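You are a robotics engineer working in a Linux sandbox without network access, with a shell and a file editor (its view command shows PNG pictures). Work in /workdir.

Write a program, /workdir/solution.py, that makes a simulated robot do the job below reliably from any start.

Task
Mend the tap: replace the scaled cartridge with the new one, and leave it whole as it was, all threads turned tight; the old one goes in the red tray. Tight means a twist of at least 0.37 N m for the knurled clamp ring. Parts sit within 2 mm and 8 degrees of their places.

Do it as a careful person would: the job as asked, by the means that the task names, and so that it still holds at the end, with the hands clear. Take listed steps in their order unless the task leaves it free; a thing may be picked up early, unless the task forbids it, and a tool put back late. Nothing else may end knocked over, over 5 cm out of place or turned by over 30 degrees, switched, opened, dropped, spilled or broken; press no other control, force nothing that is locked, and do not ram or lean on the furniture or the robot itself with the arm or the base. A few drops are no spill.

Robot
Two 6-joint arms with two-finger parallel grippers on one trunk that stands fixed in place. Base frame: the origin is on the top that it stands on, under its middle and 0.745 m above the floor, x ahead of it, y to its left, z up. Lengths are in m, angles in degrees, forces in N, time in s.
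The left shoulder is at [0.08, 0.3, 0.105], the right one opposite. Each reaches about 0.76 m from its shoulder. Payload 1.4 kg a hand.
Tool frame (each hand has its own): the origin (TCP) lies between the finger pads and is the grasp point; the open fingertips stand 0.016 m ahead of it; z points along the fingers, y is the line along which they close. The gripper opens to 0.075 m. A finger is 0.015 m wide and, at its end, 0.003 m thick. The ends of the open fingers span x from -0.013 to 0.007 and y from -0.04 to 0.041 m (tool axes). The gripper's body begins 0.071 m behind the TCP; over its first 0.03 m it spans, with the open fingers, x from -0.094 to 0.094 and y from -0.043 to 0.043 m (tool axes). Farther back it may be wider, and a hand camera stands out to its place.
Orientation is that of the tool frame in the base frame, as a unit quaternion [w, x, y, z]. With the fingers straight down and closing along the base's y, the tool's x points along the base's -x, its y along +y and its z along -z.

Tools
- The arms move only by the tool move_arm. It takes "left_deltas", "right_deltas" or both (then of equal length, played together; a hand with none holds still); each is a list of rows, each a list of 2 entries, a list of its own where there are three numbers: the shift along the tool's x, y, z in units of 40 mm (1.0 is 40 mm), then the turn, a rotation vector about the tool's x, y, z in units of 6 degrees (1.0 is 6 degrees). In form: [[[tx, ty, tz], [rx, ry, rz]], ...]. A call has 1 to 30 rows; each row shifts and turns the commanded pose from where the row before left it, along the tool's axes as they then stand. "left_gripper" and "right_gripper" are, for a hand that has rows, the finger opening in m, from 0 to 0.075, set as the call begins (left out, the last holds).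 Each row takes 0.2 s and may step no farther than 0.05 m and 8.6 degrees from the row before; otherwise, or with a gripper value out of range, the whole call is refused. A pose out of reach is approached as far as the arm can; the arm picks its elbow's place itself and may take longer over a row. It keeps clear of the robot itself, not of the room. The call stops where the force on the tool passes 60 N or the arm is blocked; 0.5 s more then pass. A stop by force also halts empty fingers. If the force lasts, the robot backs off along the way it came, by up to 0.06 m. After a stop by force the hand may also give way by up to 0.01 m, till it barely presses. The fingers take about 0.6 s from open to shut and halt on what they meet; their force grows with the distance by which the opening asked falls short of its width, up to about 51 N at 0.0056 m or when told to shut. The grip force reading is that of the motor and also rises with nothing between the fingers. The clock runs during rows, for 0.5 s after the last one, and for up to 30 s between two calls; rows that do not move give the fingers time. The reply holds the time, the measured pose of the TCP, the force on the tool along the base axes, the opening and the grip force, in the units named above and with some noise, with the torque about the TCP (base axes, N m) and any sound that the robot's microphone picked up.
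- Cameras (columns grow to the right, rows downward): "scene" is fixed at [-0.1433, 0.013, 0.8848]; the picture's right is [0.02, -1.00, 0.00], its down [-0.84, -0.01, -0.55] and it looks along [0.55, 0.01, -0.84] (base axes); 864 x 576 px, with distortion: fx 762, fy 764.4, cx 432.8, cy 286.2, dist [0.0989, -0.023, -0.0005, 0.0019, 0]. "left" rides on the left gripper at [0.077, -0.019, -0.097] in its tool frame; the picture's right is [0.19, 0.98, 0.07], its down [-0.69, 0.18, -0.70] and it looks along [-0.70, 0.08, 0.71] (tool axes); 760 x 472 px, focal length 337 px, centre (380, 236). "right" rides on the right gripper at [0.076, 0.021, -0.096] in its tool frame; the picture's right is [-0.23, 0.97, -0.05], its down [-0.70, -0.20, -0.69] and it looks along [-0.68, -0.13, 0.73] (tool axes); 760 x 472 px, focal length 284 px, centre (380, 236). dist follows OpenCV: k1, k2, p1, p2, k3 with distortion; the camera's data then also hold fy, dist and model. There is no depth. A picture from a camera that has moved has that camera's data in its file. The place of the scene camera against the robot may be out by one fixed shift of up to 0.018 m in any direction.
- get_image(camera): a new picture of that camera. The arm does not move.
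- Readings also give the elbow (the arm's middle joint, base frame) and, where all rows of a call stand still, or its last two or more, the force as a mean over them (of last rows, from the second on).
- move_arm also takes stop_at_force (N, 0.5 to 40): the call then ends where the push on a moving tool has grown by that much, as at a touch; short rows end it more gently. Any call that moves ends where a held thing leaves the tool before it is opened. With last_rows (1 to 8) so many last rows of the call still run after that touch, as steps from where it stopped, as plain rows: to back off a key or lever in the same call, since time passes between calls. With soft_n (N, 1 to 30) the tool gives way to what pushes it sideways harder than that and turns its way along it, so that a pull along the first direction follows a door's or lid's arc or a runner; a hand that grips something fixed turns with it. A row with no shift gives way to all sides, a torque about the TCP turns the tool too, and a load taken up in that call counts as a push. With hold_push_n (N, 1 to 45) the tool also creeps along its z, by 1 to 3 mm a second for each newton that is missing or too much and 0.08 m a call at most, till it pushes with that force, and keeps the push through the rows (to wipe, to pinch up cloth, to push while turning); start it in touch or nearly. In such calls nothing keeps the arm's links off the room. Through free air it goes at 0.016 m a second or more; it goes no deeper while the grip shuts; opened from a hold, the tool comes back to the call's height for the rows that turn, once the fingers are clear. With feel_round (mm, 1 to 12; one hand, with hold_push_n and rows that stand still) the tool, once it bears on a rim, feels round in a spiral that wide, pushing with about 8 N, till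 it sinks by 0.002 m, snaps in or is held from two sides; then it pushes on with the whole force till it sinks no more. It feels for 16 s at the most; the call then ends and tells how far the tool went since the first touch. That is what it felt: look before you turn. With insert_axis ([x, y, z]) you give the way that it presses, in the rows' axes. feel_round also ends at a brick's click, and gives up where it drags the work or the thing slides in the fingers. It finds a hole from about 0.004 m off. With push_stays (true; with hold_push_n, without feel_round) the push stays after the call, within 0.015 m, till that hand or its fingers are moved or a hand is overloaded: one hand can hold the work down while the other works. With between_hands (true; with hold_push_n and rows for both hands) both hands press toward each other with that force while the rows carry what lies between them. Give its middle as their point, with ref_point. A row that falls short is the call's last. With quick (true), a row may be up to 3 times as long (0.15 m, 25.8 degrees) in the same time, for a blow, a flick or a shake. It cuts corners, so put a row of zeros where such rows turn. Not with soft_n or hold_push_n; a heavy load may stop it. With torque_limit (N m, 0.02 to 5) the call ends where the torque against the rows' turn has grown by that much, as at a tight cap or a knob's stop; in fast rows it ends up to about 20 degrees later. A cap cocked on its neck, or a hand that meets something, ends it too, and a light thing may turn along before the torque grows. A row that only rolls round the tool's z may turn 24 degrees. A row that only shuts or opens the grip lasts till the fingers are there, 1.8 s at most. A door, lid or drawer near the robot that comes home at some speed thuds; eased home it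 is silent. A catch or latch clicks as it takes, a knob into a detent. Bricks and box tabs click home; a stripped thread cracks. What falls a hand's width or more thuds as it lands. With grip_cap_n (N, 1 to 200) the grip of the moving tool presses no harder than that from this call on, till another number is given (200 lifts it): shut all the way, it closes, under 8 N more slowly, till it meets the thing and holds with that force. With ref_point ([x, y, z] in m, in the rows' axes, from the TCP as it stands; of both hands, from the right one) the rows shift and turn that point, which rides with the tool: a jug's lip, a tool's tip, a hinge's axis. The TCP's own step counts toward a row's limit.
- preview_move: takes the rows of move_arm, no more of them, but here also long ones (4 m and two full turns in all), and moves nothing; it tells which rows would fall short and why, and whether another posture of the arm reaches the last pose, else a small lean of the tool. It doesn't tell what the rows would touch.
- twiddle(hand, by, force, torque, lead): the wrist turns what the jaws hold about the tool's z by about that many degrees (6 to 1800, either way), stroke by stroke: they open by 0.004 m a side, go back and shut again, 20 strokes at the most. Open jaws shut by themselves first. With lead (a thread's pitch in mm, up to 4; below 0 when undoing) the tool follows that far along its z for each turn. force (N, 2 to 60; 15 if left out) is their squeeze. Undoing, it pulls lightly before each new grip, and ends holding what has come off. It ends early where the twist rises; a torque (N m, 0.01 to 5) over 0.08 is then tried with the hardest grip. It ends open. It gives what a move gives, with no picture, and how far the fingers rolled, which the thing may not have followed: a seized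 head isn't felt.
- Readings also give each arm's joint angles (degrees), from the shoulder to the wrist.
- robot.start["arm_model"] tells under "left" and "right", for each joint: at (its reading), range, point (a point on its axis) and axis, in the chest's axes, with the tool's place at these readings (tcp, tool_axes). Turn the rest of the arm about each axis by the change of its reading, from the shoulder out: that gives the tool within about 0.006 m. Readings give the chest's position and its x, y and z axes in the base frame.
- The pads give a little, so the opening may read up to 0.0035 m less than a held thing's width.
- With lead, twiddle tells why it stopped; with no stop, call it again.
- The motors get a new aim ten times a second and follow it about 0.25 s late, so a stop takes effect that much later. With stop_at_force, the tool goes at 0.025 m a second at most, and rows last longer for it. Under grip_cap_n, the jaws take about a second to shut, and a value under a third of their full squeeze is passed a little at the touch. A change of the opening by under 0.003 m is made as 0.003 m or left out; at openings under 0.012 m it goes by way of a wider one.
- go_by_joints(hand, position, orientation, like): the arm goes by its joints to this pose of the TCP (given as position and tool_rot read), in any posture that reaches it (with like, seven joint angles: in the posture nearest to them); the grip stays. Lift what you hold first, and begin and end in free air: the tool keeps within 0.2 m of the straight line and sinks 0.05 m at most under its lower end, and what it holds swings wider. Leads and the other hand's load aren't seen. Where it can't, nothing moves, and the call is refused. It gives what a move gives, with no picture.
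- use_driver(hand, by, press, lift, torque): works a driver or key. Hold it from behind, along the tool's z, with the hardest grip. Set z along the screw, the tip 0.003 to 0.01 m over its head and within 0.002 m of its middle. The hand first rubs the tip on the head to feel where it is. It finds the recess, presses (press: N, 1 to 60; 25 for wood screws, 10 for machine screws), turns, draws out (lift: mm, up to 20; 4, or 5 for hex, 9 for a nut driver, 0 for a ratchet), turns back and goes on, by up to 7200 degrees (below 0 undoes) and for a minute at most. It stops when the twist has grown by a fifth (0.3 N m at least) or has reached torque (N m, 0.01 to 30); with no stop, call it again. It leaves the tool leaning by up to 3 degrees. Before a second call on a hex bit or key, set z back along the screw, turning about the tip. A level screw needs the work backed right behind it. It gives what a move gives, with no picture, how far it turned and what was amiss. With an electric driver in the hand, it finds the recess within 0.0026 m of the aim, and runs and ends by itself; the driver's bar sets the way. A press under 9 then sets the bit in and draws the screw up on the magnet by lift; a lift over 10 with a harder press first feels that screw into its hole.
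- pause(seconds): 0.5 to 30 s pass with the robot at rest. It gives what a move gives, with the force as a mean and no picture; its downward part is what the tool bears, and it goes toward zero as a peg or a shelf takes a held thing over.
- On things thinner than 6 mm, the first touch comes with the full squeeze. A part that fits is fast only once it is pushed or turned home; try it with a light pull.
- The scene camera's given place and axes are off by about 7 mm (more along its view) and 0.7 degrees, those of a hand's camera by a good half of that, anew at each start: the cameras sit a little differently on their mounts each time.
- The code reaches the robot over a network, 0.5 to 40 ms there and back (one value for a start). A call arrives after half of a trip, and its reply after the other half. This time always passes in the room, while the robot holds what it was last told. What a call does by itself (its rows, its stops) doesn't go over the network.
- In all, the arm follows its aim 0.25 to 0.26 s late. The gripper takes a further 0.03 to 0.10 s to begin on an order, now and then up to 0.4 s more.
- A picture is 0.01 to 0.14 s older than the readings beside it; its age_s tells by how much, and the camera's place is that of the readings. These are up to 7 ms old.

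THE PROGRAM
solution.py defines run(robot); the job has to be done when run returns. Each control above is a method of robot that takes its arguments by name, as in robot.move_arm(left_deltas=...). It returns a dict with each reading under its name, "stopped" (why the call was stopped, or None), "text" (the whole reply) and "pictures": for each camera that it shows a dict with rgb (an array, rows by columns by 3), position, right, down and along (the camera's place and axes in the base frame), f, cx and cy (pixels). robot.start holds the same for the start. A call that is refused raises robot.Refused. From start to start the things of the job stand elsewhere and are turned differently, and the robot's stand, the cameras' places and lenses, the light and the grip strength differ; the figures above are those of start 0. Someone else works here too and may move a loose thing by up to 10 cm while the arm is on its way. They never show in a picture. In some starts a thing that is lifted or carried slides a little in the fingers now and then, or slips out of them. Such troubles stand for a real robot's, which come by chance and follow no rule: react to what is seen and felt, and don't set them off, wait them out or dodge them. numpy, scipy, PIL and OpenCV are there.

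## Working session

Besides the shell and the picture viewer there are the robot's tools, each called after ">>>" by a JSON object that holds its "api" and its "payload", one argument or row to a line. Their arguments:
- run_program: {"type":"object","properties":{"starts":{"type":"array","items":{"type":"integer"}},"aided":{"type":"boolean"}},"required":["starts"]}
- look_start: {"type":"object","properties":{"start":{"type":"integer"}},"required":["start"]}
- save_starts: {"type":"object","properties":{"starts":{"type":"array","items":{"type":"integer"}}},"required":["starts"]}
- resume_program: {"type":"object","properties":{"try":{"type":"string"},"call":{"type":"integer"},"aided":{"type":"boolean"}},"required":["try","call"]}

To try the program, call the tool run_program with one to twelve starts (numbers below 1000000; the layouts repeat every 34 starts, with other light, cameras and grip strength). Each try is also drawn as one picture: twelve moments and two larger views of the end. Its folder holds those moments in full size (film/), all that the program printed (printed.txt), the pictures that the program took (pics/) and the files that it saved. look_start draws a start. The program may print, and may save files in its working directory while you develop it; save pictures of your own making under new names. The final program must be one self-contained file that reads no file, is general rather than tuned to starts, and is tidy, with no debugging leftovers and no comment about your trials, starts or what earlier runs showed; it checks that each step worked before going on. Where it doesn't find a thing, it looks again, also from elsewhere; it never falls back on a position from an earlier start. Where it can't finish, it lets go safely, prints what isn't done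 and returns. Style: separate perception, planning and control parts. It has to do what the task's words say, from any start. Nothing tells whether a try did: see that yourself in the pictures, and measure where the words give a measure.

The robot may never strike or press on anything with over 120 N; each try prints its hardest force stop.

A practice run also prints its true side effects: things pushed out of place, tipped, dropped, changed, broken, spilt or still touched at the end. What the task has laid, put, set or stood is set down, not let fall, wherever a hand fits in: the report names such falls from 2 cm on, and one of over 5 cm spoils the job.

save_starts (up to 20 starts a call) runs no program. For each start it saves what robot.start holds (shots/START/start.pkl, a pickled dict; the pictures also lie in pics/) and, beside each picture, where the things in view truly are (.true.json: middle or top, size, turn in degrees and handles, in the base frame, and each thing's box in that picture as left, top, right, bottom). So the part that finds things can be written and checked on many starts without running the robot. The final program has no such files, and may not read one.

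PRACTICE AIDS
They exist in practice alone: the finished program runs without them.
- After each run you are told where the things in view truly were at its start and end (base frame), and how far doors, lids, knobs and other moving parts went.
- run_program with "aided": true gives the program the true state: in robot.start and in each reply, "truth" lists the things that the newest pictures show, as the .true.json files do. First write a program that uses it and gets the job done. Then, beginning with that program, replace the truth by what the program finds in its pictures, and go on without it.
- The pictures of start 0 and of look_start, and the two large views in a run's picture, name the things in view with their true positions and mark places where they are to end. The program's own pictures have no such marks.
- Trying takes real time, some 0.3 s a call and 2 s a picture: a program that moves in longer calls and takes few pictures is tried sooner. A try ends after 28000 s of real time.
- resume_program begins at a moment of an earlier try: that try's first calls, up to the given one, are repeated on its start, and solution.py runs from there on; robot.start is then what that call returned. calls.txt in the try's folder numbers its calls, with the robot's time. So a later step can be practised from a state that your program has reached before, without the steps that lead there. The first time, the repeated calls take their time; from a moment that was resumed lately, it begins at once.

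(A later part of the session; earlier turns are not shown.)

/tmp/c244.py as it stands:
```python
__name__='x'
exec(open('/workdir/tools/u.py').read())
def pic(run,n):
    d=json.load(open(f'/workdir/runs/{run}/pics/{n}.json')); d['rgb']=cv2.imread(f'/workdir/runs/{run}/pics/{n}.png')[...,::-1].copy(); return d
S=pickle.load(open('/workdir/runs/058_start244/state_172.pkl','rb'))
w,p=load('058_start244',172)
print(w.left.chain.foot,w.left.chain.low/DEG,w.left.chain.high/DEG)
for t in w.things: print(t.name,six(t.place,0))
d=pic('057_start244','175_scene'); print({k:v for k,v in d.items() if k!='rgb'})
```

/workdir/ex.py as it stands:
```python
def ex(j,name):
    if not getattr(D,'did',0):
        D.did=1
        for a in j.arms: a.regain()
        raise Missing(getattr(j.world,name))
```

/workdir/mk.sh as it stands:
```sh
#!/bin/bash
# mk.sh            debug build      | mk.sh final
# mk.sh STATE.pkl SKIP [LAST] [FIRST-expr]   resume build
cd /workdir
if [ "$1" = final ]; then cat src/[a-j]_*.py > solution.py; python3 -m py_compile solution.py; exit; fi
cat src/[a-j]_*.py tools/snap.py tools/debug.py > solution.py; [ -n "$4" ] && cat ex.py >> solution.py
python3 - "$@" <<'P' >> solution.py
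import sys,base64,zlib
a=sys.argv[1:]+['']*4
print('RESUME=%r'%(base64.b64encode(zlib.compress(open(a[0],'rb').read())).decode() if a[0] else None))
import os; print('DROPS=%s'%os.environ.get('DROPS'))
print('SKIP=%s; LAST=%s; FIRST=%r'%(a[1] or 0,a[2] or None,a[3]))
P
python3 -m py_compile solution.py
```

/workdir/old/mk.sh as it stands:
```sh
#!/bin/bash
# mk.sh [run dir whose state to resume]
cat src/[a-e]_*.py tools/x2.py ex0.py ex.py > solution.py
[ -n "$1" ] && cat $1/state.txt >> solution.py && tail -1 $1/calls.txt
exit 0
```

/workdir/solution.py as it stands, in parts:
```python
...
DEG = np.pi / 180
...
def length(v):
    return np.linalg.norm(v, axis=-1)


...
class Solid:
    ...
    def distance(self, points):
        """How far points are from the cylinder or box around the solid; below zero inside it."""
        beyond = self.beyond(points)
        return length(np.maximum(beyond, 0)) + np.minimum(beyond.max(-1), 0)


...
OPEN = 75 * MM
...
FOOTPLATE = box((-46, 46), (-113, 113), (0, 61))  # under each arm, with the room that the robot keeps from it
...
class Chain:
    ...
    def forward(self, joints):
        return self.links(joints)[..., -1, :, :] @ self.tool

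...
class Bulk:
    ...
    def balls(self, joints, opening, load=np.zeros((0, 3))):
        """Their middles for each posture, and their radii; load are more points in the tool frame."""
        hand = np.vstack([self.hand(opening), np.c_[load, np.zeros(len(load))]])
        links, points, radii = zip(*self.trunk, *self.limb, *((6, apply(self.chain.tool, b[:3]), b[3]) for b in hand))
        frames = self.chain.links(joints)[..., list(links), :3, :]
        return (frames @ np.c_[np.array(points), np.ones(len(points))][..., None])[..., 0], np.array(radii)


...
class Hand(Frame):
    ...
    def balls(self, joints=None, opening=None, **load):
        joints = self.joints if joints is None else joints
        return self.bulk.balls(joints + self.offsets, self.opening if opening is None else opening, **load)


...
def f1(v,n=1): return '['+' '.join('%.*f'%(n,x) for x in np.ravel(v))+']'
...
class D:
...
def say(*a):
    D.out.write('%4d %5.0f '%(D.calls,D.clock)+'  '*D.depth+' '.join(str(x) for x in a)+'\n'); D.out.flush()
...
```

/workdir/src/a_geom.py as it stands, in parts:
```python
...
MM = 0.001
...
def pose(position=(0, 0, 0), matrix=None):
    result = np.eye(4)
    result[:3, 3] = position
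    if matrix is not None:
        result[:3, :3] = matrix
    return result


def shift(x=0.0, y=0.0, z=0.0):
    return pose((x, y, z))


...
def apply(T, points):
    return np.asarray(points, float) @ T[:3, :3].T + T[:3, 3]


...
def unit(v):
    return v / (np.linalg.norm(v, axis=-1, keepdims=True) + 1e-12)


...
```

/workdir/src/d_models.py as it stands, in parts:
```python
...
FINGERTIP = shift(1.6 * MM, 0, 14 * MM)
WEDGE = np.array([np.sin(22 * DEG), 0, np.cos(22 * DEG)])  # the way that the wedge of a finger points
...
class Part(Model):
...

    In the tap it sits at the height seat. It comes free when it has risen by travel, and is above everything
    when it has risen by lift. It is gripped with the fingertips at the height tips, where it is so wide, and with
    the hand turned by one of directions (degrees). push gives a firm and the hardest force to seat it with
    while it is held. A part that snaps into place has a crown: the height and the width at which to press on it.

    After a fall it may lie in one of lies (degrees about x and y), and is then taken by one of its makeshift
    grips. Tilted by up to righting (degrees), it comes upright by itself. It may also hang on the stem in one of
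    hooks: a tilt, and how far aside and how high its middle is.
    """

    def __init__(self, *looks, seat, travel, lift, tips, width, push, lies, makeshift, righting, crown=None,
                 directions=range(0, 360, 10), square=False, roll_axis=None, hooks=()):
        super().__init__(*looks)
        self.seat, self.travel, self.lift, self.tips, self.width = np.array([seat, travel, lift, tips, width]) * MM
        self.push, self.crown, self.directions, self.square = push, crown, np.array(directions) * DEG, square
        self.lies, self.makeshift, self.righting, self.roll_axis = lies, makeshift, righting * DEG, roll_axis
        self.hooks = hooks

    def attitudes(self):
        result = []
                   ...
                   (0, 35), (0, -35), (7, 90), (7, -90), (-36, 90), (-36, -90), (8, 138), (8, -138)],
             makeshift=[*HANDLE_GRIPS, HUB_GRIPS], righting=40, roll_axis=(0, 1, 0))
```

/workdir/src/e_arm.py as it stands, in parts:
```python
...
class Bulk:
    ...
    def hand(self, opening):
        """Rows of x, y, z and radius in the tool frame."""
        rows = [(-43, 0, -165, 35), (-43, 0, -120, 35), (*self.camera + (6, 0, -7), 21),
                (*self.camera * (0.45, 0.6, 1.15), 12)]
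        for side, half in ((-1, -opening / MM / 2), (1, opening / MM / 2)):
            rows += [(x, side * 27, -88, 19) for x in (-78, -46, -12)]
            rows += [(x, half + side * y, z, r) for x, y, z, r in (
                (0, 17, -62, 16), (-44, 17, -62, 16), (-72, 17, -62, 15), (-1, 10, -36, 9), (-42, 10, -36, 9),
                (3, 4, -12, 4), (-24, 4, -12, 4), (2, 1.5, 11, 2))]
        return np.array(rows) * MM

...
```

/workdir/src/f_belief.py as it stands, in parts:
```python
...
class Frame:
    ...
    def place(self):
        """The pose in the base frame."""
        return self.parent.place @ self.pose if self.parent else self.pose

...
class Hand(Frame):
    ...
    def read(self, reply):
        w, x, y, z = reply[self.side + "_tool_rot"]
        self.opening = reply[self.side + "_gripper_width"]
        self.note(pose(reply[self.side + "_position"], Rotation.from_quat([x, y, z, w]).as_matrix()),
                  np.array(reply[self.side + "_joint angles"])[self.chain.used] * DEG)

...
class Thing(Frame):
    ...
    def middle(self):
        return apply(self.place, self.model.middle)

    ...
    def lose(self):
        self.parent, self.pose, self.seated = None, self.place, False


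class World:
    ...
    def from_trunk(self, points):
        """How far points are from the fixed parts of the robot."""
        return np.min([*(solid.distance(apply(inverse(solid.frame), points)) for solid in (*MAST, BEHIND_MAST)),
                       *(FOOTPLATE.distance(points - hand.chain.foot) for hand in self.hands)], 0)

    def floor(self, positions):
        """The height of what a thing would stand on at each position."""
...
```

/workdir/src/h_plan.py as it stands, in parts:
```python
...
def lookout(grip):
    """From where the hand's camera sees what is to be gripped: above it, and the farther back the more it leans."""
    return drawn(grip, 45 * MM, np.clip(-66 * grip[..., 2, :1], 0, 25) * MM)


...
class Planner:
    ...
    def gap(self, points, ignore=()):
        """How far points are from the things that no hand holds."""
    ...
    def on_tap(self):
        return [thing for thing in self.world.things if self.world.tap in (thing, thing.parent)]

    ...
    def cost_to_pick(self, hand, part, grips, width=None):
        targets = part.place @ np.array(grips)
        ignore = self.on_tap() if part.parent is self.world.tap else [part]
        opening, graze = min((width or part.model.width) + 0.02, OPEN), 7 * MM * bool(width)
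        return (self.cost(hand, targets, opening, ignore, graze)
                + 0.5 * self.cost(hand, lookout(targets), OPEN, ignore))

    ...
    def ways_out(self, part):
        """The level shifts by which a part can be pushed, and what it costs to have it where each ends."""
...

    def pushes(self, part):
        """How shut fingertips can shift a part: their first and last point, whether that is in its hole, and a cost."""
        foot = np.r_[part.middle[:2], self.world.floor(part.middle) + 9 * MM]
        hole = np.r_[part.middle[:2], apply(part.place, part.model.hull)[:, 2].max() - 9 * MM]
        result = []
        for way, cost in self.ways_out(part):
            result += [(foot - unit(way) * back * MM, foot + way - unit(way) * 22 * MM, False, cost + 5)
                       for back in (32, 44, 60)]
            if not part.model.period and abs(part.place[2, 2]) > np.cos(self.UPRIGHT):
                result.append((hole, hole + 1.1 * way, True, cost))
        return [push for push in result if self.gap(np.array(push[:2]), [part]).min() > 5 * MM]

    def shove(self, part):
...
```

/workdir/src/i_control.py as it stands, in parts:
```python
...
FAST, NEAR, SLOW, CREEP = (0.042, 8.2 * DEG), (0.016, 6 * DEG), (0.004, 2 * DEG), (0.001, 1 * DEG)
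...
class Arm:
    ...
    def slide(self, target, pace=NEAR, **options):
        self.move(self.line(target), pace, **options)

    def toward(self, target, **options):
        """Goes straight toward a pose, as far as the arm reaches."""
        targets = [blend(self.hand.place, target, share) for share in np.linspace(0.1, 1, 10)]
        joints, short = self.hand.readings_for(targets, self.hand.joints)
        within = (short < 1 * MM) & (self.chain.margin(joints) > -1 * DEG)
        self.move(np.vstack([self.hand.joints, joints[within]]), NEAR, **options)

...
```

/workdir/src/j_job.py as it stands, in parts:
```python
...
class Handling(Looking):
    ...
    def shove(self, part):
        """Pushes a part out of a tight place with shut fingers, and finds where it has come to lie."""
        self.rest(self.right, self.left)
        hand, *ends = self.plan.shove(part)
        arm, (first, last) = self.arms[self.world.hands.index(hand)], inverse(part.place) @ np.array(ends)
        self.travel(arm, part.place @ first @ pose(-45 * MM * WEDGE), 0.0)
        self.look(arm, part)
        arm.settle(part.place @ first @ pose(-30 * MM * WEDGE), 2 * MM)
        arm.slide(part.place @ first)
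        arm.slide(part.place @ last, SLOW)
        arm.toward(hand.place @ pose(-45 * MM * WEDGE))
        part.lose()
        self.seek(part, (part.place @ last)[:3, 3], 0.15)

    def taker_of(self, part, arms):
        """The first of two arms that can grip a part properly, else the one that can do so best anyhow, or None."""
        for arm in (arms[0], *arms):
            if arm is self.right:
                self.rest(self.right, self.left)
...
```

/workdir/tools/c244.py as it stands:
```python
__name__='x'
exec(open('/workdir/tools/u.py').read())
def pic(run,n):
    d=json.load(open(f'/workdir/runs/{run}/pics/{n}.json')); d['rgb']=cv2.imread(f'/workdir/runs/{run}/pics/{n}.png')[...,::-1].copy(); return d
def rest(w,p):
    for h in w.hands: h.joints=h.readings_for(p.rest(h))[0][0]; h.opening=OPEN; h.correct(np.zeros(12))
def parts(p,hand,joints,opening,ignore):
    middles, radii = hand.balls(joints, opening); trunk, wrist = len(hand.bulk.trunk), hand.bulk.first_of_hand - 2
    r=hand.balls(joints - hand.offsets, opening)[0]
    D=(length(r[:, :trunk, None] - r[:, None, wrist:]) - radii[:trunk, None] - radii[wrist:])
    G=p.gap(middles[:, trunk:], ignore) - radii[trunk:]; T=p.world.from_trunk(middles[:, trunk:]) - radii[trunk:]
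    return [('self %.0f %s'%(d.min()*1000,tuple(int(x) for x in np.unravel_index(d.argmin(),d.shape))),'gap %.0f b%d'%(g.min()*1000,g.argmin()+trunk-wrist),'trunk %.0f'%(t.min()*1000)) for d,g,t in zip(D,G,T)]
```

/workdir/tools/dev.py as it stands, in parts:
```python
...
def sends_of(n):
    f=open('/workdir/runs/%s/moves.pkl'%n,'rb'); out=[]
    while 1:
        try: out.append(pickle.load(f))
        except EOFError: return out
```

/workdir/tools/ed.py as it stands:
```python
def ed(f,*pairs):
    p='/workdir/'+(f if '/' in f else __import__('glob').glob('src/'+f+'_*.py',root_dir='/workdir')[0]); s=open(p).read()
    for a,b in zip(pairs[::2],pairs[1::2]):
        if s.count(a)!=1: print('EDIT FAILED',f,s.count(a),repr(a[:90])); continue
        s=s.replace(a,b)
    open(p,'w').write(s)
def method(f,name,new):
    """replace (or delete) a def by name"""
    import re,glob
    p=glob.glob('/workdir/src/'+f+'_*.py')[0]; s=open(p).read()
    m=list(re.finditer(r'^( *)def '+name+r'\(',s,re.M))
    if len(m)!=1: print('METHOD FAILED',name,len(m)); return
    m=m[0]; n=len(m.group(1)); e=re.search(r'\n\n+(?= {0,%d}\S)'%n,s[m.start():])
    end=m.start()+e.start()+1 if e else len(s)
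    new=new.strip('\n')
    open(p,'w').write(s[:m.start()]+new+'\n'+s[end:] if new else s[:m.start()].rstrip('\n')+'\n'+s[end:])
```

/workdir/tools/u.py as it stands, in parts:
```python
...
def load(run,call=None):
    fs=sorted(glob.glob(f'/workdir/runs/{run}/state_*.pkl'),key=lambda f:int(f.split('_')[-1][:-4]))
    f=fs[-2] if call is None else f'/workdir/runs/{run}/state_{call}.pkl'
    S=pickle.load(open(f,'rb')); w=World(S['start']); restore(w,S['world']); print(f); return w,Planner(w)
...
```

>>> {"api": "resume_program", "payload": {
  "try": "054_start237",
  "call": 346,
  "aided": true
}}

```text
start 237: the program ran to its end; ended at 728 s after 43 calls; force stops 0; side effects: none; picture: runs/061_start237/film.png
truly, at the start (base frame, m): spare basin mixer middle [0.258, 0.122, 0.056], turned -95.0 degrees; new cartridge middle [0.406, 0.259, 0.034], turned -29.0 degrees; dome cover middle [0.29, 0.119, 0.116], turned -95.0 degrees; mixer lever middle [0.257, 0.122, 0.153], turned -95.0 degrees; lever plug middle [0.29, 0.119, 0.163], turned -95.0 degrees; red tray top [0.224, -0.128, 0.0], turned -129.0 degrees; orange t-shirt middle [0.381, -0.247, 0.018], its own corners (two of the hem, then the upper outer ends) [[0.434, -0.261, -0.001], [0.374, -0.249, -0.003], [0.395, -0.179, -0.003], [0.34, -0.363, -0.003]], the middle of its top edge [0.323, -0.245, -0.002], 22% lying open; grey spares tray middle [0.48, 0.276, 0.002], turned -109.0 degrees; red tray middle [0.224, -0.128, 0.01], turned -129.0 degrees; mixer leaflet middle [0.629, 0.038, 0.128], turned -130.0 degrees
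truly, at the end (base frame, m): spare basin mixer middle [0.259, 0.123, 0.056], turned -94.0 degrees; new cartridge middle [0.289, 0.121, 0.116], turned -93.0 degrees; knurled clamp ring middle [0.291, 0.121, 0.114], turned 7.0 degrees; dome cover middle [0.291, 0.121, 0.116], turned -95.0 degrees; mixer lever middle [0.114, 0.236, 0.011], turned 86.0 degrees; lever plug middle [0.121, 0.203, 0.015], turned 84.0 degrees; scaled cartridge middle [0.224, -0.125, 0.034], turned -160.0 degrees; red tray top [0.224, -0.128, 0.0], turned -129.0 degrees; orange t-shirt middle [0.381, -0.247, 0.018], its own corners (two of the hem, then the upper outer ends) [[0.434, -0.261, -0.001], [0.374, -0.249, -0.003], [0.395, -0.179, -0.003], [0.34, -0.363, -0.003]], the middle of its top edge [0.323, -0.245, -0.002], 22% lying open; grey spares tray middle [0.48, 0.276, 0.002], turned -109.0 degrees; red tray middle [0.224, -0.128, 0.01], turned -129.0 degrees
Trouble: a pose was out of reach
Trouble: a pose was out of reach
Trouble: a pose was out of reach
Trouble: no reachable pose to grip the lever
Trouble: no reachable pose to push the lever clear
Trouble: no reachable pose to push the lever clear
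Trouble: no reachable pose to push the lever clear
Trouble: no reachable pose to push the lever clear
Stopped: no reachable pose to push the lever clear
Not done: put on the lever
```

```bash
cd /workdir && export OMP_NUM_THREADS=1 OPENBLAS_NUM_THREADS=1; grep -v "see . \(tap\|grey\|red\|clamp\|dome\|new\|leaflet\|old\)\|>rest" runs/061_start237/say.txt | head -90 | cut -c1-230
```

```text
 346     0 >attempt push_on lever
 346     0   >push_on lever
 346     0     >put_on lever
 346     0       >fetch lever
 346     0         >pick_up lever _ choose_grip
 346     0           >taker_of lever _
 347   620               . move r 1 {'right_gripper': 0.075} [294.1 37.6 78.0] w74.5 g0 F [1 1 -1] Tz-0.06  
 348   620               . move r 1 {'right_gripper': 0.075} [294.6 36.8 79.8] w74.5 g0 F [-2 -2 0] Tz0.08  
 349   621               . move r 1 {'right_gripper': 0.075} [295.4 35.5 80.2] w74.5 g0 F [1 1 -0] Tz-0.05  
 350   622               . move l 7 {'left_gripper': 0.075} [285.9 106.4 197.6] w74.8 g0 F [-0 1 -3] Tz-0.05  
 351   622               . go_b l 0  [285.8 106.2 197.4] w74.8 g0 F [-0 -0 -1] Tz0.02  
 352   623               . go_b r 0  [295.2 35.8 79.9] w74.5 g0 F [-0 0 -0] Tz-0.05  
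 352   623               !! TROUBLE Stopped a pose was out of reach
 352   623   >recover _
 352   623     >get_clear
 353   626       . move r 13 {'right_gripper': 0.075} [302.5 -391.2 204.9] w74.5 g0 F [1 0 1] Tz-0.03  
 354   628       . move l 8 {'left_gripper': 0.075} [304.0 385.4 201.3] w74.8 g0 F [1 -0 1] Tz0.05  
 354   628   >push_on lever
 354   628     >put_on lever
 354   628       >fetch lever
 354   628         >pick_up lever _ choose_grip
 354   628           >taker_of lever _
 354   628           >grasp left lever grip_anyhow
 355   635             . move l 26 {'left_gripper': 0.075} [127.9 189.9 67.4] w74.8 g0 F [-0 -1 1] Tz0.02  
 356   635             see l lever True 0.56/0.56 n283 d[0.7 2.0 2.5 0.5 1.3 1.7]  err[14 -29 29 83]
 357   636             . move l 1  [131.3 184.0 67.4] w74.8 g0 F [-2 2 -2] Tz-0.01  
 358   637             . move l 4 {'left_gripper': 0.062} [122.7 192.5 52.3] w61.8 g0 F [2 -2 1] Tz-0.04  
 359   638             . go_b l 0  [123.0 192.7 52.4] w61.8 g0 F [0 0 1] Tz-0.02  
 360   639             . go_b r 0  [302.6 -391.1 204.7] w74.5 g0 F [0 -1 1] Tz0.00  
 360   639             !! TROUBLE Stopped a pose was out of reach
 360   639   >recover _
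 360   639     >get_clear
 361   640       . move l 3  [124.9 189.7 75.5] w61.8 g0 F [0 -1 -1] Tz-0.03  
 362   646       . move l 27 {'left_gripper': 0.075} [301.2 388.9 204.4] w74.8 g0 F [-3 -2 -4] Tz-0.04  
 362   646   >push_on lever
 362   646     >put_on lever
 362   646       >fetch lever
 362   646         >pick_up lever _ choose_grip
 362   646           >shove lever
 363   650             . move l 10 {'left_gripper': 0.0} [155.0 194.0 50.4] w0.0 g46 F [-1 1 0] Tz-0.03  
 364   650             see l lever True 0.57/0.57 n235 d[-0.1 0.8 -2.0 -0.1 -0.5 -0.1]  err[14 -29 29 83]
 365   651             . move l 2  [144.3 189.1 37.2] w0.0 g46 F [0 0 1] Tz-0.01  
 366   652             . move l 3  [128.2 177.6 14.2] w0.0 g46 F [2 0 1] Tz-0.05  
 367   658             . move l 30  [137.5 261.0 11.6] w0.0 g46 F [2 -1 1] Tz0.01  
 368   658             . go_b l 0  [137.9 260.4 11.7] w0.0 g45 F [0 0 0] Tz0.03  
 369   659             . go_b r 0  [302.6 -391.3 204.7] w74.5 g0 F [-0 1 -1] Tz-0.03  
 369   659             !! TROUBLE Stopped a pose was out of reach
 369   659   >recover _
 369   659     >get_clear
 370   660       . move l 4  [138.6 260.9 46.8] w0.0 g46 F [1 -1 -2] Tz0.03  
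 371   663       . move l 9 {'left_gripper': 0.075} [299.9 386.8 203.2] w74.5 g0 F [0 0 -3] Tz0.04  
 371   663   >push_on lever
 371   663     >put_on lever
 371   663       >fetch lever
 371   663         >pick_up lever _ choose_grip
 371   663           >taker_of lever _
 371   663           >grasp right lever grip_anyhow
 372   670             . move r 29 {'right_gripper': 0.075} [143.9 215.4 82.2] w74.5 g0 F [0 4 1] Tz-0.02  
 373   670             see r lever True 0.17/0.35 n291 d[9.9 -25.6 3.4 8.3 2.0 4.5]  err[27 -43 29 81]
 373   670             !! TROUBLE Unreachable no reachable pose to grip the lever
 373   670   >recover _
 373   670     >get_clear
 374   672       . move r 4  [146.0 215.7 123.0] w74.5 g0 F [1 4 2] Tz0.00  
 375   678       . move r 29 {'right_gripper': 0.075} [306.5 -388.0 208.8] w74.5 g0 F [2 -1 2] Tz0.06  
 375   678   >push_on lever
 375   678     >put_on lever
 375   678       >fetch lever
 375   678         >pick_up lever _ choose_grip
 375   678           >taker_of lever _
 375   678           >shove lever
 376   683             . move l 9 {'left_gripper': 0.0} [163.9 334.7 35.2] w0.0 g46 F [2 1 -1] Tz-0.01  
 377   683             see l lever True 0.34/0.55 n109 d[3.9 -22.1 -2.9 5.4 0.1 -1.6]  err[18 -22 30 85]
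 378   684             . move l 4  [133.8 355.9 24.3] w0.0 g46 F [1 -1 -0] Tz0.02  
 379   685             . move l 3  [113.7 349.2 10.5] w0.0 g46 F [6 2 5] Tz-0.05  
 380   692             . move l 30  [129.0 246.0 10.4] w0.0 g46 F [1 5 1] Tz0.06  
 381   694             . move l 5  [129.5 220.5 10.6] w0.0 g47 F [2 3 2] Tz-0.05  
 382   695             . move l 4  [161.9 233.9 32.3] w0.0 g46 F [-1 -1 1] Tz0.05  
 382   695             >seek lever _ 0.15
 383   697                 . move l 10 {'left_gripper': 0.075} [301.4 387.6 199.6] w75.1 g0 F [-1 -2 -2] Tz0.03  
 384   697               search scene lever 0.36 [86 206 16 94 46 87]
 384   697               see s lever True 0.45/0.45 n203 d[2.2 5.3 -0.8 0.3 1.0 -14.6]  err[5 -33 34 16]
 384   697               >inspect lever
 385   710                 . move l 22 {'left_gripper': 0.075} [112.2 186.8 108.0] w75.1 g0 F [2 -1 2] Tz0.01  
 386   710                 search left lever 0.34 [87 203 13 123 3 120]
 386   710                 see l lever True 0.48/0.48 n257 d[0.1 0.1 0.0 0.3 -0.0 -1.0]  err[6 -35 26 82]
 387   718                 . move l 7 {'left_gripper': 0.075} [127.4 209.1 120.1] w75.1 g0 F [-1 1 -1] Tz-0.06  
 388   718                 search left lever 0.51 [87 204 14 113 22 109]
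 388   718                 see l lever True 0.57/0.57 n233 d[1.1 0.1 -0.4 0.2 -2.3 -0.2]  err[6 -34 28 62]
 388   718           >taker_of lever _
 389   728               . move l 17 {'left_gripper': 0.075} [301.1 388.4 201.7] w75.1 g0 F [-0 -1 -0] Tz-0.01  
```

```bash
cd /workdir && export OMP_NUM_THREADS=1 OPENBLAS_NUM_THREADS=1 && python3 - <<'P'
exec(open('tools/ed.py').read())
method('h','pushes','''    def pushes(self, part):
        """How shut fingertips can shift a part: their first and last point, whether that is in its hole, and a cost."""
        hole = np.r_[part.middle[:2], apply(part.place, part.model.hull)[:, 2].max() - 9 * MM]
        result = []
        for way, cost in self.ways_out(part):
            for (point, radius), spare in itertools.product(part.model.lumps, (8 * MM, 20 * MM, 36 * MM)):
                foot = np.r_[apply(part.place, point)[:2], self.world.floor(part.middle) + 9 * MM] - unit(way) * radius
                result.append((foot - unit(way) * spare, foot + way, False, cost + 5))
            if not part.model.period and abs(part.place[2, 2]) > np.cos(self.UPRIGHT):
                result.append((hole, hole + 1.1 * way, True, cost))
        return [push for push in result if self.gap(np.array(push[:2]), [part]).min() > 4 * MM]
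''')
ed('d','''    hooks: a tilt, and how far aside and how high its middle is.
''','''    hooks: a tilt, and how far aside and how high its middle is. It is pushed out of a tight place by one of its
    lumps: a middle and a radius.
''','roll_axis=None, hooks=()):','roll_axis=None, hooks=(), lumps=()):',
'''        self.hooks = hooks
''','''        self.hooks = hooks
        self.lumps = [(np.array(point) * MM, radius * MM) for point, radius in lumps] or [(self.middle, self.size)]
''','''righting=40, roll_axis=(0, 1, 0))''','''righting=40, roll_axis=(0, 1, 0),
             lumps=[((0, 0, 12), 20), ((0, -76, 28.5), 3)])''')
ed('e','''                (0, 17, -62, 16), (-44, 17, -62, 16), (-72, 17, -62, 15), (-1, 10, -36, 9), (-42, 10, -36, 9),
''','''                (0, 17, -62, 16), (-44, 17, -62, 16), (-72, 17, -62, 15), (-1, 10, -36, 9), (-42, 10, -36, 9),
''')
ed('j','''        arm.slide(part.place @ first)
        arm.slide(part.place @ last, SLOW)
        arm.toward(hand.place @ pose(-45 * MM * WEDGE))
        part.lose()
''','''        part.lose()
        with contextlib.suppress(Trouble):
            arm.slide(part.place @ first)
            arm.slide(part.place @ last, SLOW)
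        with contextlib.suppress(Stopped):
            arm.toward(hand.place @ pose(-45 * MM * WEDGE))
''')
P
grep -n "def recover" -A10 src/j_job.py; sed -n 340,347p runs/054_start237/calls.txt;  ./mk.sh runs/054_start237/state_346.pkl 8 9
```

```text
641:    def recover(self, trouble):
642-        thing, hand = getattr(trouble, "thing", None), getattr(trouble, "hand", self.world.left)
643-        if not thing:
644-            hand.troubled.append(hand.joints)
645-        self.get_clear()
646-        self.rest(self.right, self.left)
647-        if thing:
648-            self.seek(thing, thing.position, 0.25)
649-
650-    def attempt(self, action, *arguments):
651-        """Does a step. After a mishap, things are put in order and the step is tried again."""
340 612.0 s move_arm
341 613.2 s move_arm
342 614.3 s move_arm
343 614.4 s get_image
344 614.9 s get_image
345 617.2 s move_arm
346 618.7 s move_arm
347 621.9 s move_arm
```

>>> {"api": "resume_program", "payload": {
  "try": "054_start237",
  "call": 344,
  "aided": true
}}

```text
start 237: the program ran to its end; ended at 846 s after 81 calls; force stops 0; side effects: none; picture: runs/062_start237/film.png
truly, at the start (base frame, m): spare basin mixer middle [0.258, 0.122, 0.056], turned -95.0 degrees; new cartridge middle [0.406, 0.259, 0.034], turned -29.0 degrees; dome cover middle [0.29, 0.119, 0.116], turned -95.0 degrees; mixer lever middle [0.257, 0.122, 0.153], turned -95.0 degrees; lever plug middle [0.29, 0.119, 0.163], turned -95.0 degrees; red tray top [0.224, -0.128, 0.0], turned -129.0 degrees; orange t-shirt middle [0.381, -0.247, 0.018], its own corners (two of the hem, then the upper outer ends) [[0.434, -0.261, -0.001], [0.374, -0.249, -0.003], [0.395, -0.179, -0.003], [0.34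, -0.363, -0.003]], the middle of its top edge [0.323, -0.245, -0.002], 22% lying open; grey spares tray middle [0.48, 0.276, 0.002], turned -109.0 degrees; red tray middle [0.224, -0.128, 0.01], turned -129.0 degrees; mixer leaflet middle [0.629, 0.038, 0.128], turned -130.0 degrees
truly, at the end (base frame, m): spare basin mixer middle [0.256, 0.142, 0.056], turned -92.0 degrees; new cartridge middle [0.287, 0.141, 0.116], turned -91.0 degrees; knurled clamp ring middle [0.288, 0.141, 0.114], turned 8.0 degrees; dome cover middle [0.288, 0.141, 0.116], turned -93.0 degrees; mixer lever middle [0.125, 0.167, 0.011], turned 124.0 degrees; lever plug middle [0.152, 0.146, 0.015], turned 124.0 degrees; scaled cartridge middle [0.224, -0.125, 0.034], turned -160.0 degrees; red tray top [0.224, -0.128, 0.0], turned -129.0 degrees; orange t-shirt middle [0.381, -0.247, 0.018], its own corners (two of the hem, then the upper outer ends) [[0.434, -0.261, -0.001], [0.374, -0.249, -0.003], [0.395, -0.179, -0.003], [0.34, -0.363, -0.003]], the middle of its top edge [0.323, -0.245, -0.002], 22% lying open; grey spares tray middle [0.48, 0.276, 0.002], turned -109.0 degrees; red tray middle [0.224, -0.128, 0.01], turned -129.0 degrees
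Trouble: a pose was out of reach
Trouble: a pose was out of reach
Trouble: a pose was out of reach
Trouble: a pose was out of reach
Trouble: a pose was out of reach
Trouble: a pose was out of reach
Trouble: a pose was out of reach
Trouble: a pose was out of reach
Stopped: a pose was out of reach
Not done: put on the lever
```

```bash
cd /workdir && export OMP_NUM_THREADS=1 OPENBLAS_NUM_THREADS=1; grep -v "see . \(grey\|red\|clamp\|dome\|new\|leaflet\|old\)\|>rest\|go_b\|>push_on\|>put_on\|>fetch\|>get_cl\|>recov\|>taker\|>pick" runs/062_start237/say.txt | head -90 | sed 's/  */ /g; s/_gripper//' | cut -c1-130
```

```text
 346 0 >attempt push_on lever
 347 616 . move r 3 {'right': 0.075} [291.5 74.2 30.9] w73.2 g0 F [-17 -6 32] Tz-2.81 
 348 617 . move r 1 {'right': 0.075} [291.0 73.4 30.4] w73.2 g0 F [-17 -4 32] Tz-2.61 
 349 618 . move r 1 {'right': 0.075} [290.6 73.3 30.3] w73.2 g0 F [-15 -3 30] Tz-2.50 
 350 618 . move l 7 {'left': 0.075} [286.2 106.5 198.0] w74.8 g0 F [0 -1 -0] Tz-0.03 
 352 620 !! TROUBLE Stopped a pose was out of reach
 353 622 . move r 5 [303.5 78.2 85.0] w75.1 g0 F [-1 1 1] Tz-0.03 
 354 625 . move r 14 {'right': 0.075} [302.1 -388.7 205.1] w75.1 g0 F [-1 1 -1] Tz-0.01 
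 355 627 . move l 8 {'left': 0.075} [300.8 387.2 202.9] w74.8 g0 F [1 -1 2] Tz0.05 
 355 627 >grasp left lever grip_anyhow
 356 634 . move l 26 {'left': 0.075} [129.7 190.8 66.4] w74.8 g0 F [-2 1 0] Tz0.03 
 357 634 see l lever True 0.53/0.58 n283 d[0.9 1.8 2.0 0.3 0.5 1.1] err[14 -29 29 83]
 358 635 . move l 1 [132.4 185.0 67.4] w74.8 g0 F [-1 2 -0] Tz0.00 
 359 636 . move l 4 {'left': 0.062} [122.7 192.0 54.1] w61.8 g0 F [1 -1 1] Tz-0.03 
 361 637 !! TROUBLE Stopped a pose was out of reach
 362 638 . move l 3 [124.9 186.0 76.5] w61.8 g0 F [-1 2 -2] Tz0.01 
 363 644 . move l 27 {'left': 0.075} [301.6 385.2 202.8] w74.8 g0 F [2 2 2] Tz-0.01 
 363 644 >shove lever
 364 650 . move l 8 {'left': 0.0} [155.5 333.1 45.6] w0.0 g46 F [1 1 1] Tz-0.06 
 365 650 see l lever True 0.52/0.53 n90 d[2.2 1.7 -2.5 0.4 0.3 -0.1] err[14 -29 31 83]
 366 652 . move l 2 [143.7 327.3 37.1] w0.0 g46 F [2 1 0] Tz-0.01 
 367 653 . move l 3 [123.3 320.0 15.7] w0.0 g46 F [2 1 -0] Tz-0.08 
 368 659 . move l 30 [152.7 210.7 15.5] w0.0 g46 F [-1 1 -1] Tz-0.10 
 369 661 . move l 4 [183.2 221.0 47.3] w0.0 g46 F [-0 0 -0] Tz0.02 
 369 661 >seek lever _ 0.15
 370 663 . move l 8 {'left': 0.075} [302.0 384.5 200.6] w75.1 g0 F [1 -0 -1] Tz-0.01 
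 371 663 see s tap True 0.24/0.55 n1033 d[-21.0 -3.8 -0.6 -0.2 -0.0 1.9] err[-5 0 0 1]
 371 663 search scene lever 0.39 [86 146 20 120 -4 123]
 371 663 see s lever True 0.44/0.45 n270 d[-0.0 0.0 0.5 -0.5 2.4 -8.4] err[4 -36 33 79]
 371 663 >inspect lever
 372 677 . move l 9 {'left': 0.075} [111.9 174.7 124.5] w75.1 g0 F [-0 2 -1] Tz-0.06 
 373 677 see l tap True 0.62/0.62 n493 d[1.2 0.0 0.3 -0.7 0.2 -0.0] err[-5 -0 0 1]
 373 677 search left lever 0.46 [86 146 17 122 -2 117]
 373 677 see l lever True 0.56/0.56 n251 d[0.0 -0.0 -0.0 -0.0 0.0 -0.0] err[4 -36 30 83]
 374 688 . move l 23 {'left': 0.075} [118.4 137.5 119.4] w75.1 g0 F [0 -2 2] Tz0.03 
 375 688 see l tap True 0.59/0.65 n115 d[1.2 3.2 4.4 1.1 -0.5 -0.4] err[-6 -1 1 0]
 375 688 search left lever 0.38 [85 145 12 121 -6 121]
 375 688 see l lever True 0.49/0.49 n279 d[0.2 0.0 0.1 0.1 -0.1 -0.5] err[4 -37 26 87]
 376 698 . move l 22 {'left': 0.075} [300.6 390.3 202.4] w75.1 g0 F [-2 -2 -3] Tz0.02 
 376 698 >grasp right lever grip_anyhow
 377 704 . move r 21 {'right': 0.075} [103.8 178.9 77.5] w74.8 g0 F [-0 2 1] Tz0.03 
 379 706 !! TROUBLE Stopped a pose was out of reach
 380 707 . move r 4 [105.5 178.1 115.3] w75.1 g0 F [-0 5 1] Tz-0.02 
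 381 712 . move r 20 {'right': 0.075} [304.2 -386.6 204.1] w75.1 g0 F [3 1 2] Tz-0.01 
 381 712 >grasp right lever grip_anyhow
 382 718 . move r 21 {'right': 0.075} [104.6 179.1 79.1] w75.1 g0 F [1 5 1] Tz0.03 
 384 719 !! TROUBLE Stopped a pose was out of reach
 385 720 . move r 4 [106.2 178.8 114.3] w75.1 g0 F [0 2 1] Tz0.06 
 386 725 . move r 19 {'right': 0.075} [305.1 -389.0 203.5] w75.1 g0 F [1 -1 2] Tz-0.03 
 386 725 >grasp right lever grip_anyhow
 387 730 . move r 21 {'right': 0.075} [104.9 180.9 80.2] w75.1 g0 F [-0 1 2] Tz0.00 
 389 732 !! TROUBLE Stopped a pose was out of reach
 390 733 . move r 4 [105.6 180.4 115.2] w75.1 g0 F [-1 -3 -1] Tz0.00 
 391 738 . move r 19 {'right': 0.075} [304.9 -387.1 203.6] w75.1 g0 F [2 0 1] Tz-0.03 
 391 738 >shove lever
 392 753 . move l 13 {'left': 0.0} [66.5 149.1 61.3] w0.0 g43 F [1 0 1] Tz0.00 
 393 753 see l lever True 0.54/0.54 n196 d[4.3 1.1 2.9 0.5 -0.7 -2.3] err[4 -37 28 85]
 394 754 . move l 2 [70.7 153.2 49.8] w0.0 g43 F [-2 -3 1] Tz-0.04 
 395 755 . move l 3 [67.9 163.5 20.1] w0.0 g43 F [1 0 1] Tz0.03 
 396 762 . move l 30 [150.0 84.1 21.4] w0.0 g43 F [-2 2 -1] Tz0.01 
 397 763 . move l 4 [151.1 71.4 63.8] w0.0 g43 F [1 -3 -0] Tz-0.02 
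 397 763 >seek lever _ 0.15
 398 766 . move l 14 {'left': 0.075} [300.6 385.6 203.0] w74.5 g0 F [3 0 3] Tz0.03 
 399 766 see s tap True 0.55/0.55 n982 d[-0.1 -0.0 -0.3 -0.0 -0.0 0.0] err[-5 -1 2 0]
 399 766 search scene lever 0.31 [129 130 -9 -100 -54 -126]
 399 766 see s lever True 0.53/0.54 n269 d[1.0 -7.4 0.3 -0.4 0.1 -2.2] err[28 -12 2 68]
 399 766 >inspect lever
 400 781 . move l 10 {'left': 0.075} [139.3 172.4 87.9] w74.5 g0 F [0 -0 2] Tz0.05 
 401 781 see l tap True 0.57/0.57 n414 d[1.0 -0.3 -0.1 -0.3 0.1 -0.0] err[-5 -1 2 0]
 401 781 search left lever 0.36 [123 130 16 -110 -44 -114]
 401 781 see l lever True 0.49/0.49 n256 d[0.0 0.0 -0.0 -0.0 -0.0 -0.0] err[26 -18 29 79]
 402 790 . move l 15 {'left': 0.075} [149.2 193.0 112.1] w74.5 g0 F [0 1 2] Tz-0.03 
 403 790 see l tap True 0.54/0.54 n732 d[0.1 1.9 -0.5 0.4 0.1 0.2] err[-5 -1 1 0]
 403 790 search left lever 0.47 [123 128 15 -107 -36 -111]
 403 790 see l lever True 0.60/0.60 n278 d[0.5 -0.1 0.3 1.0 -0.0 -2.2] err[26 -20 28 86]
 404 800 . move l 15 {'left': 0.075} [302.0 386.9 200.3] w74.5 g0 F [-1 -1 -2] Tz-0.06 
 404 800 >grasp right lever grip_anyhow
 405 805 . move r 21 {'right': 0.075} [122.6 167.0 72.3] w75.1 g0 F [-1 1 1] Tz0.02 
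 406 805 see r lever True 0.61/0.62 n234 d[3.6 2.8 5.4 -0.1 -1.5 -0.5] err[26 -20 30 85]
 407 806 . move r 2 [129.6 166.6 75.5] w75.1 g0 F [-1 -2 0] Tz-0.05 
 408 808 . move r 4 {'right': 0.029900000000000003} [118.4 187.8 51.7] w30.0 g0 F [-0 1 1] Tz0.03 
 410 809 !! TROUBLE Stopped a pose was out of reach
 411 810 . move r 4 [119.4 186.5 86.1] w30.0 g0 F [-0 -0 -0] Tz0.02 
 412 815 . move r 22 {'right': 0.075} [305.0 -388.2 204.8] w74.8 g0 F [2 -0 2] Tz-0.02 
 412 815 >grasp right lever grip_anyhow
 413 821 . move r 22 {'right': 0.075} [123.9 168.4 71.0] w74.8 g0 F [0 1 3] Tz-0.01 
 414 821 see r lever True 0.59/0.60 n223 d[1.8 1.9 3.7 -0.5 -0.1 0.0] err[26 -20 30 85]
 415 822 . move r 1 [128.3 168.9 71.3] w74.8 g0 F [-2 -6 -1] Tz0.02 
 416 824 . move r 4 {'right': 0.029900000000000003} [120.4 189.1 48.9] w30.2 g0 F [-0 -1 -0] Tz0.05 
 418 825 !! TROUBLE Stopped a pose was out of reach
```

View /workdir/runs/062_start237/film.png

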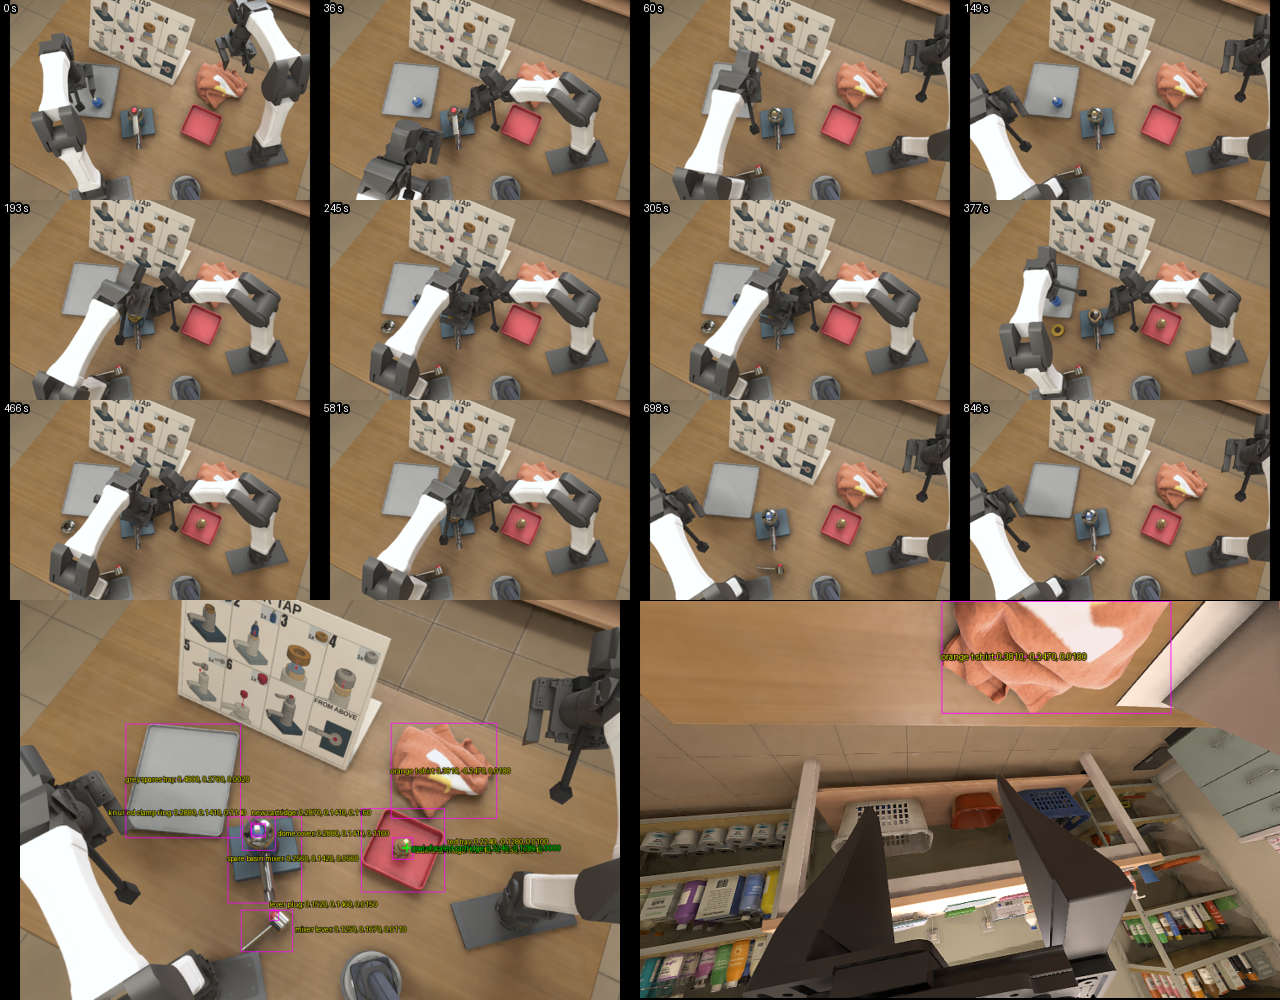

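```bash
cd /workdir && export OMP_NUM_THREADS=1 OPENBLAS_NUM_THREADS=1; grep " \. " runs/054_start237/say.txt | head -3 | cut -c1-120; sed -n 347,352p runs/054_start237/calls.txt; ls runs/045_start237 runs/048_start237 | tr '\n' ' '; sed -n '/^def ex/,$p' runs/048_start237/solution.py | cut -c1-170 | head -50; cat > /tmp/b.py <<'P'
exec(open('/workdir/tools/c244.py').read())
for run in ('061_start237','062_start237'):
  w,p=load(run); rest(w,p)
  stops=[int(l.split()[0]) for l in open(f'runs/{run}/say.txt') if 'TROUBLE Stopped' in l]
  for s in sends_of(run):
    if s['call'] in stops:
        h=getattr(w,s['side']); o=[x for x in w.hands if x is not h][0]
        op=[float(l.split(' w')[1].split()[0]) for l in open(f'runs/{run}/say.txt') if l.split()[0]==str(s['call']-2) and '. move' in l][0]*MM
        m,r=h.bulk.balls(s['q'],op); t=len(h.bulk.trunk); wr=h.bulk.first_of_hand-2
        d=FOOTPLATE.distance(m[t:]-w.left.chain.foot)-r[t:]
        om,orr=o.bulk.balls(o.joints,OPEN); D=length(m[t:,None]-om)-r[t:,None]-orr
        D2=length(m[:t,None]-m[wr:])-r[:t,None]-r[wr:]
        print(run,s['call'],h.side,f1(s['q']/DEG,0),'short',f1((h.chain.forward(s['aims'][-1])-h.chain.forward(s['q']))[:3,3]*1000,0),'plate %.0f b%d'%(d.min()*1000,d.argmin()+t-wr),f1(m[t+d.argmin()]*1000,0),'other %.0f'%(D.min()*1000),'self %.0f'%(D2.min()*1000),np.unravel_index(D2.argmin(),D2.shape))
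P
python3 /tmp/b.py
```

```text
 347   675             . move l 7 {'left_gripper': 0.075} [303.3 386.6 202.8] w74.8 g0 F [-2 -1 -2] Tz0.00  
 348   679             . move l 9 {'left_gripper': 0.075} [144.1 217.8 61.8] w74.8 g0 F [-2 1 -0] Tz-0.04  
 350   681             . move l 3 {'left_gripper': 0.0426} [141.3 219.3 33.2] w42.7 g0 F [-1 0 1] Tz0.04  
347 621.9 s move_arm
348 624.0 s move_arm
349 624.8 s go_by_joints
350 625.5 s go_by_joints
351 625.5 s get_image
352 641.2 s move_arm
runs/045_start237: calls.txt film film.png pics prev.pkl printed.txt solution.py  runs/048_start237: calls.txt film film.png pics prev.pkl printed.txt solution.py /workdir/runs/061_start237/state_375.pkl
061_start237 352 left [41 4 82 88 106 79] short [15 281 5] plate 204 b27 [263 137 184] other 296 self 155 (np.int64(6), np.int64(20))
061_start237 360 left [70 -4 131 82 83 -100] short [-7 4 -10] plate 9 b16 [117 226 57] other 299 self 36 (np.int64(2), np.int64(13))
061_start237 369 left [-2 -8 146 64 88 58] short [-6 51 1] plate 23 b27 [131 259 3] other 427 self 22 (np.int64(2), np.int64(19))
/workdir/runs/062_start237/state_420.pkl
062_start237 352 left [41 4 82 88 106 79] short [15 281 5] plate 204 b27 [263 137 185] other 296 self 155 (np.int64(6), np.int64(20))
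062_start237 361 left [69 -4 130 83 82 -101] short [-8 4 -12] plate 9 b16 [117 226 59] other 301 self 36 (np.int64(2), np.int64(13))
062_start237 379 right [86 30 80 41 99 14] short [1 -2 -6] plate 3 b27 [70 195 66] other 27 self 236 (np.int64(6), np.int64(4))
062_start237 384 right [87 25 89 32 100 14] short [1 -2 -15] plate 6 b27 [70 197 69] other 33 self 251 (np.int64(5), np.int64(4))
062_start237 389 right [87 26 88 33 99 14] short [0 -4 -17] plate 7 b27 [70 199 70] other 31 self 252 (np.int64(5), np.int64(4))
062_start237 410 right [80 33 82 37 75 -30] short [-1 5 -5] plate 0 b27 [103 185 41] other 50 self 244 (np.int64(6), np.int64(4))
062_start237 418 right [79 29 89 28 70 -30] short [-3 5 -8] plate -2 b27 [104 187 39] other 60 self 258 (np.int64(6), np.int64(2))
062_start237 426 right [80 33 81 38 74 -30] short [-2 4 -4] plate 1 b27 [104 184 42] other 52 self 243 (np.int64(6), np.int64(4))
```

```bash
cd /workdir && export OMP_NUM_THREADS=1 OPENBLAS_NUM_THREADS=1 && python3 - <<'P'
exec(open('tools/ed.py').read())
method('h','cost_to_pick','''    def cost_to_pick(self, hand, part, grips, width=None):
        """What each grip costs. The robot does not let open fingers come near its own fixed parts."""
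        targets = part.place @ np.array(grips)
        ignore = self.on_tap() if part.parent is self.world.tap else [part]
        opening, graze = min((width or part.model.width) + 0.02, OPEN), 7 * MM * bool(width)
        tips = np.array([T @ FINGERTIP @ shift(y=side * OPEN / 2) for T in (targets, lookout(targets))
                         for side in (-1, 1)])
        costs = self.cost(hand, targets, opening, ignore, graze) + 0.5 * self.cost(hand, lookout(targets), OPEN, ignore)
        return np.where(self.world.from_trunk(tips[..., :3, 3]).min(0) > 12 * MM, costs, np.inf)
''')
P
grep -n "^34[5-9]\|^35[0-9]\|^36[0-3]" runs/054_start237/calls.txt | tr '\n' ';' ; tail -4 <(grep -B200 -m1 " 347 " runs/052_start237/say.txt) | cut -c1-120; grep -l "^ 346 .*see" runs/*237/say.txt | while read f; do echo $f; grep "^ 346 " $f | head -1 | cut -c1-80; done;  ./mk.sh runs/054_start237/state_346.pkl 8 9
```

```text
345:345 617.2 s move_arm;346:346 618.7 s move_arm;347:347 621.9 s move_arm;348:348 624.0 s move_arm;349:349 624.8 s go_by_joints;350:350 625.5 s go_by_joints;351:351 625.5 s get_image;352:352 641.2 s move_arm;353:353 641.2 s get_image;354:354 659.1 s move_arm;355:355 663.0 s move_arm;356:356 663.1 s get_image;357:357 672.9 s move_arm;358:358 672.9 s get_image;359:359 674.9 s move_arm;360:360 679.4 s move_arm;361:361 679.4 s get_image;362:362 680.8 s move_arm;363:363 680.9 s get_image; 346     0           >rest right
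 346     0           >rest right
 346     0           >rest right left
 347   675             . move l 7 {'left_gripper': 0.075} [302.7 386.7 202.2] w74.8 g0 F [-2 -1 -2] Tz0.01  
runs/043_start237/say.txt
 346   522         see l tap True 0.54/0.54 n324 d[0.3 0.6 0.6 0.1 -0.1 -0.2]  e
runs/044_start237/say.txt
 346   673         see l tap True 0.54/0.54 n262 d[0.7 0.9 -0.1 0.0 -0.1 0.1]  e
```

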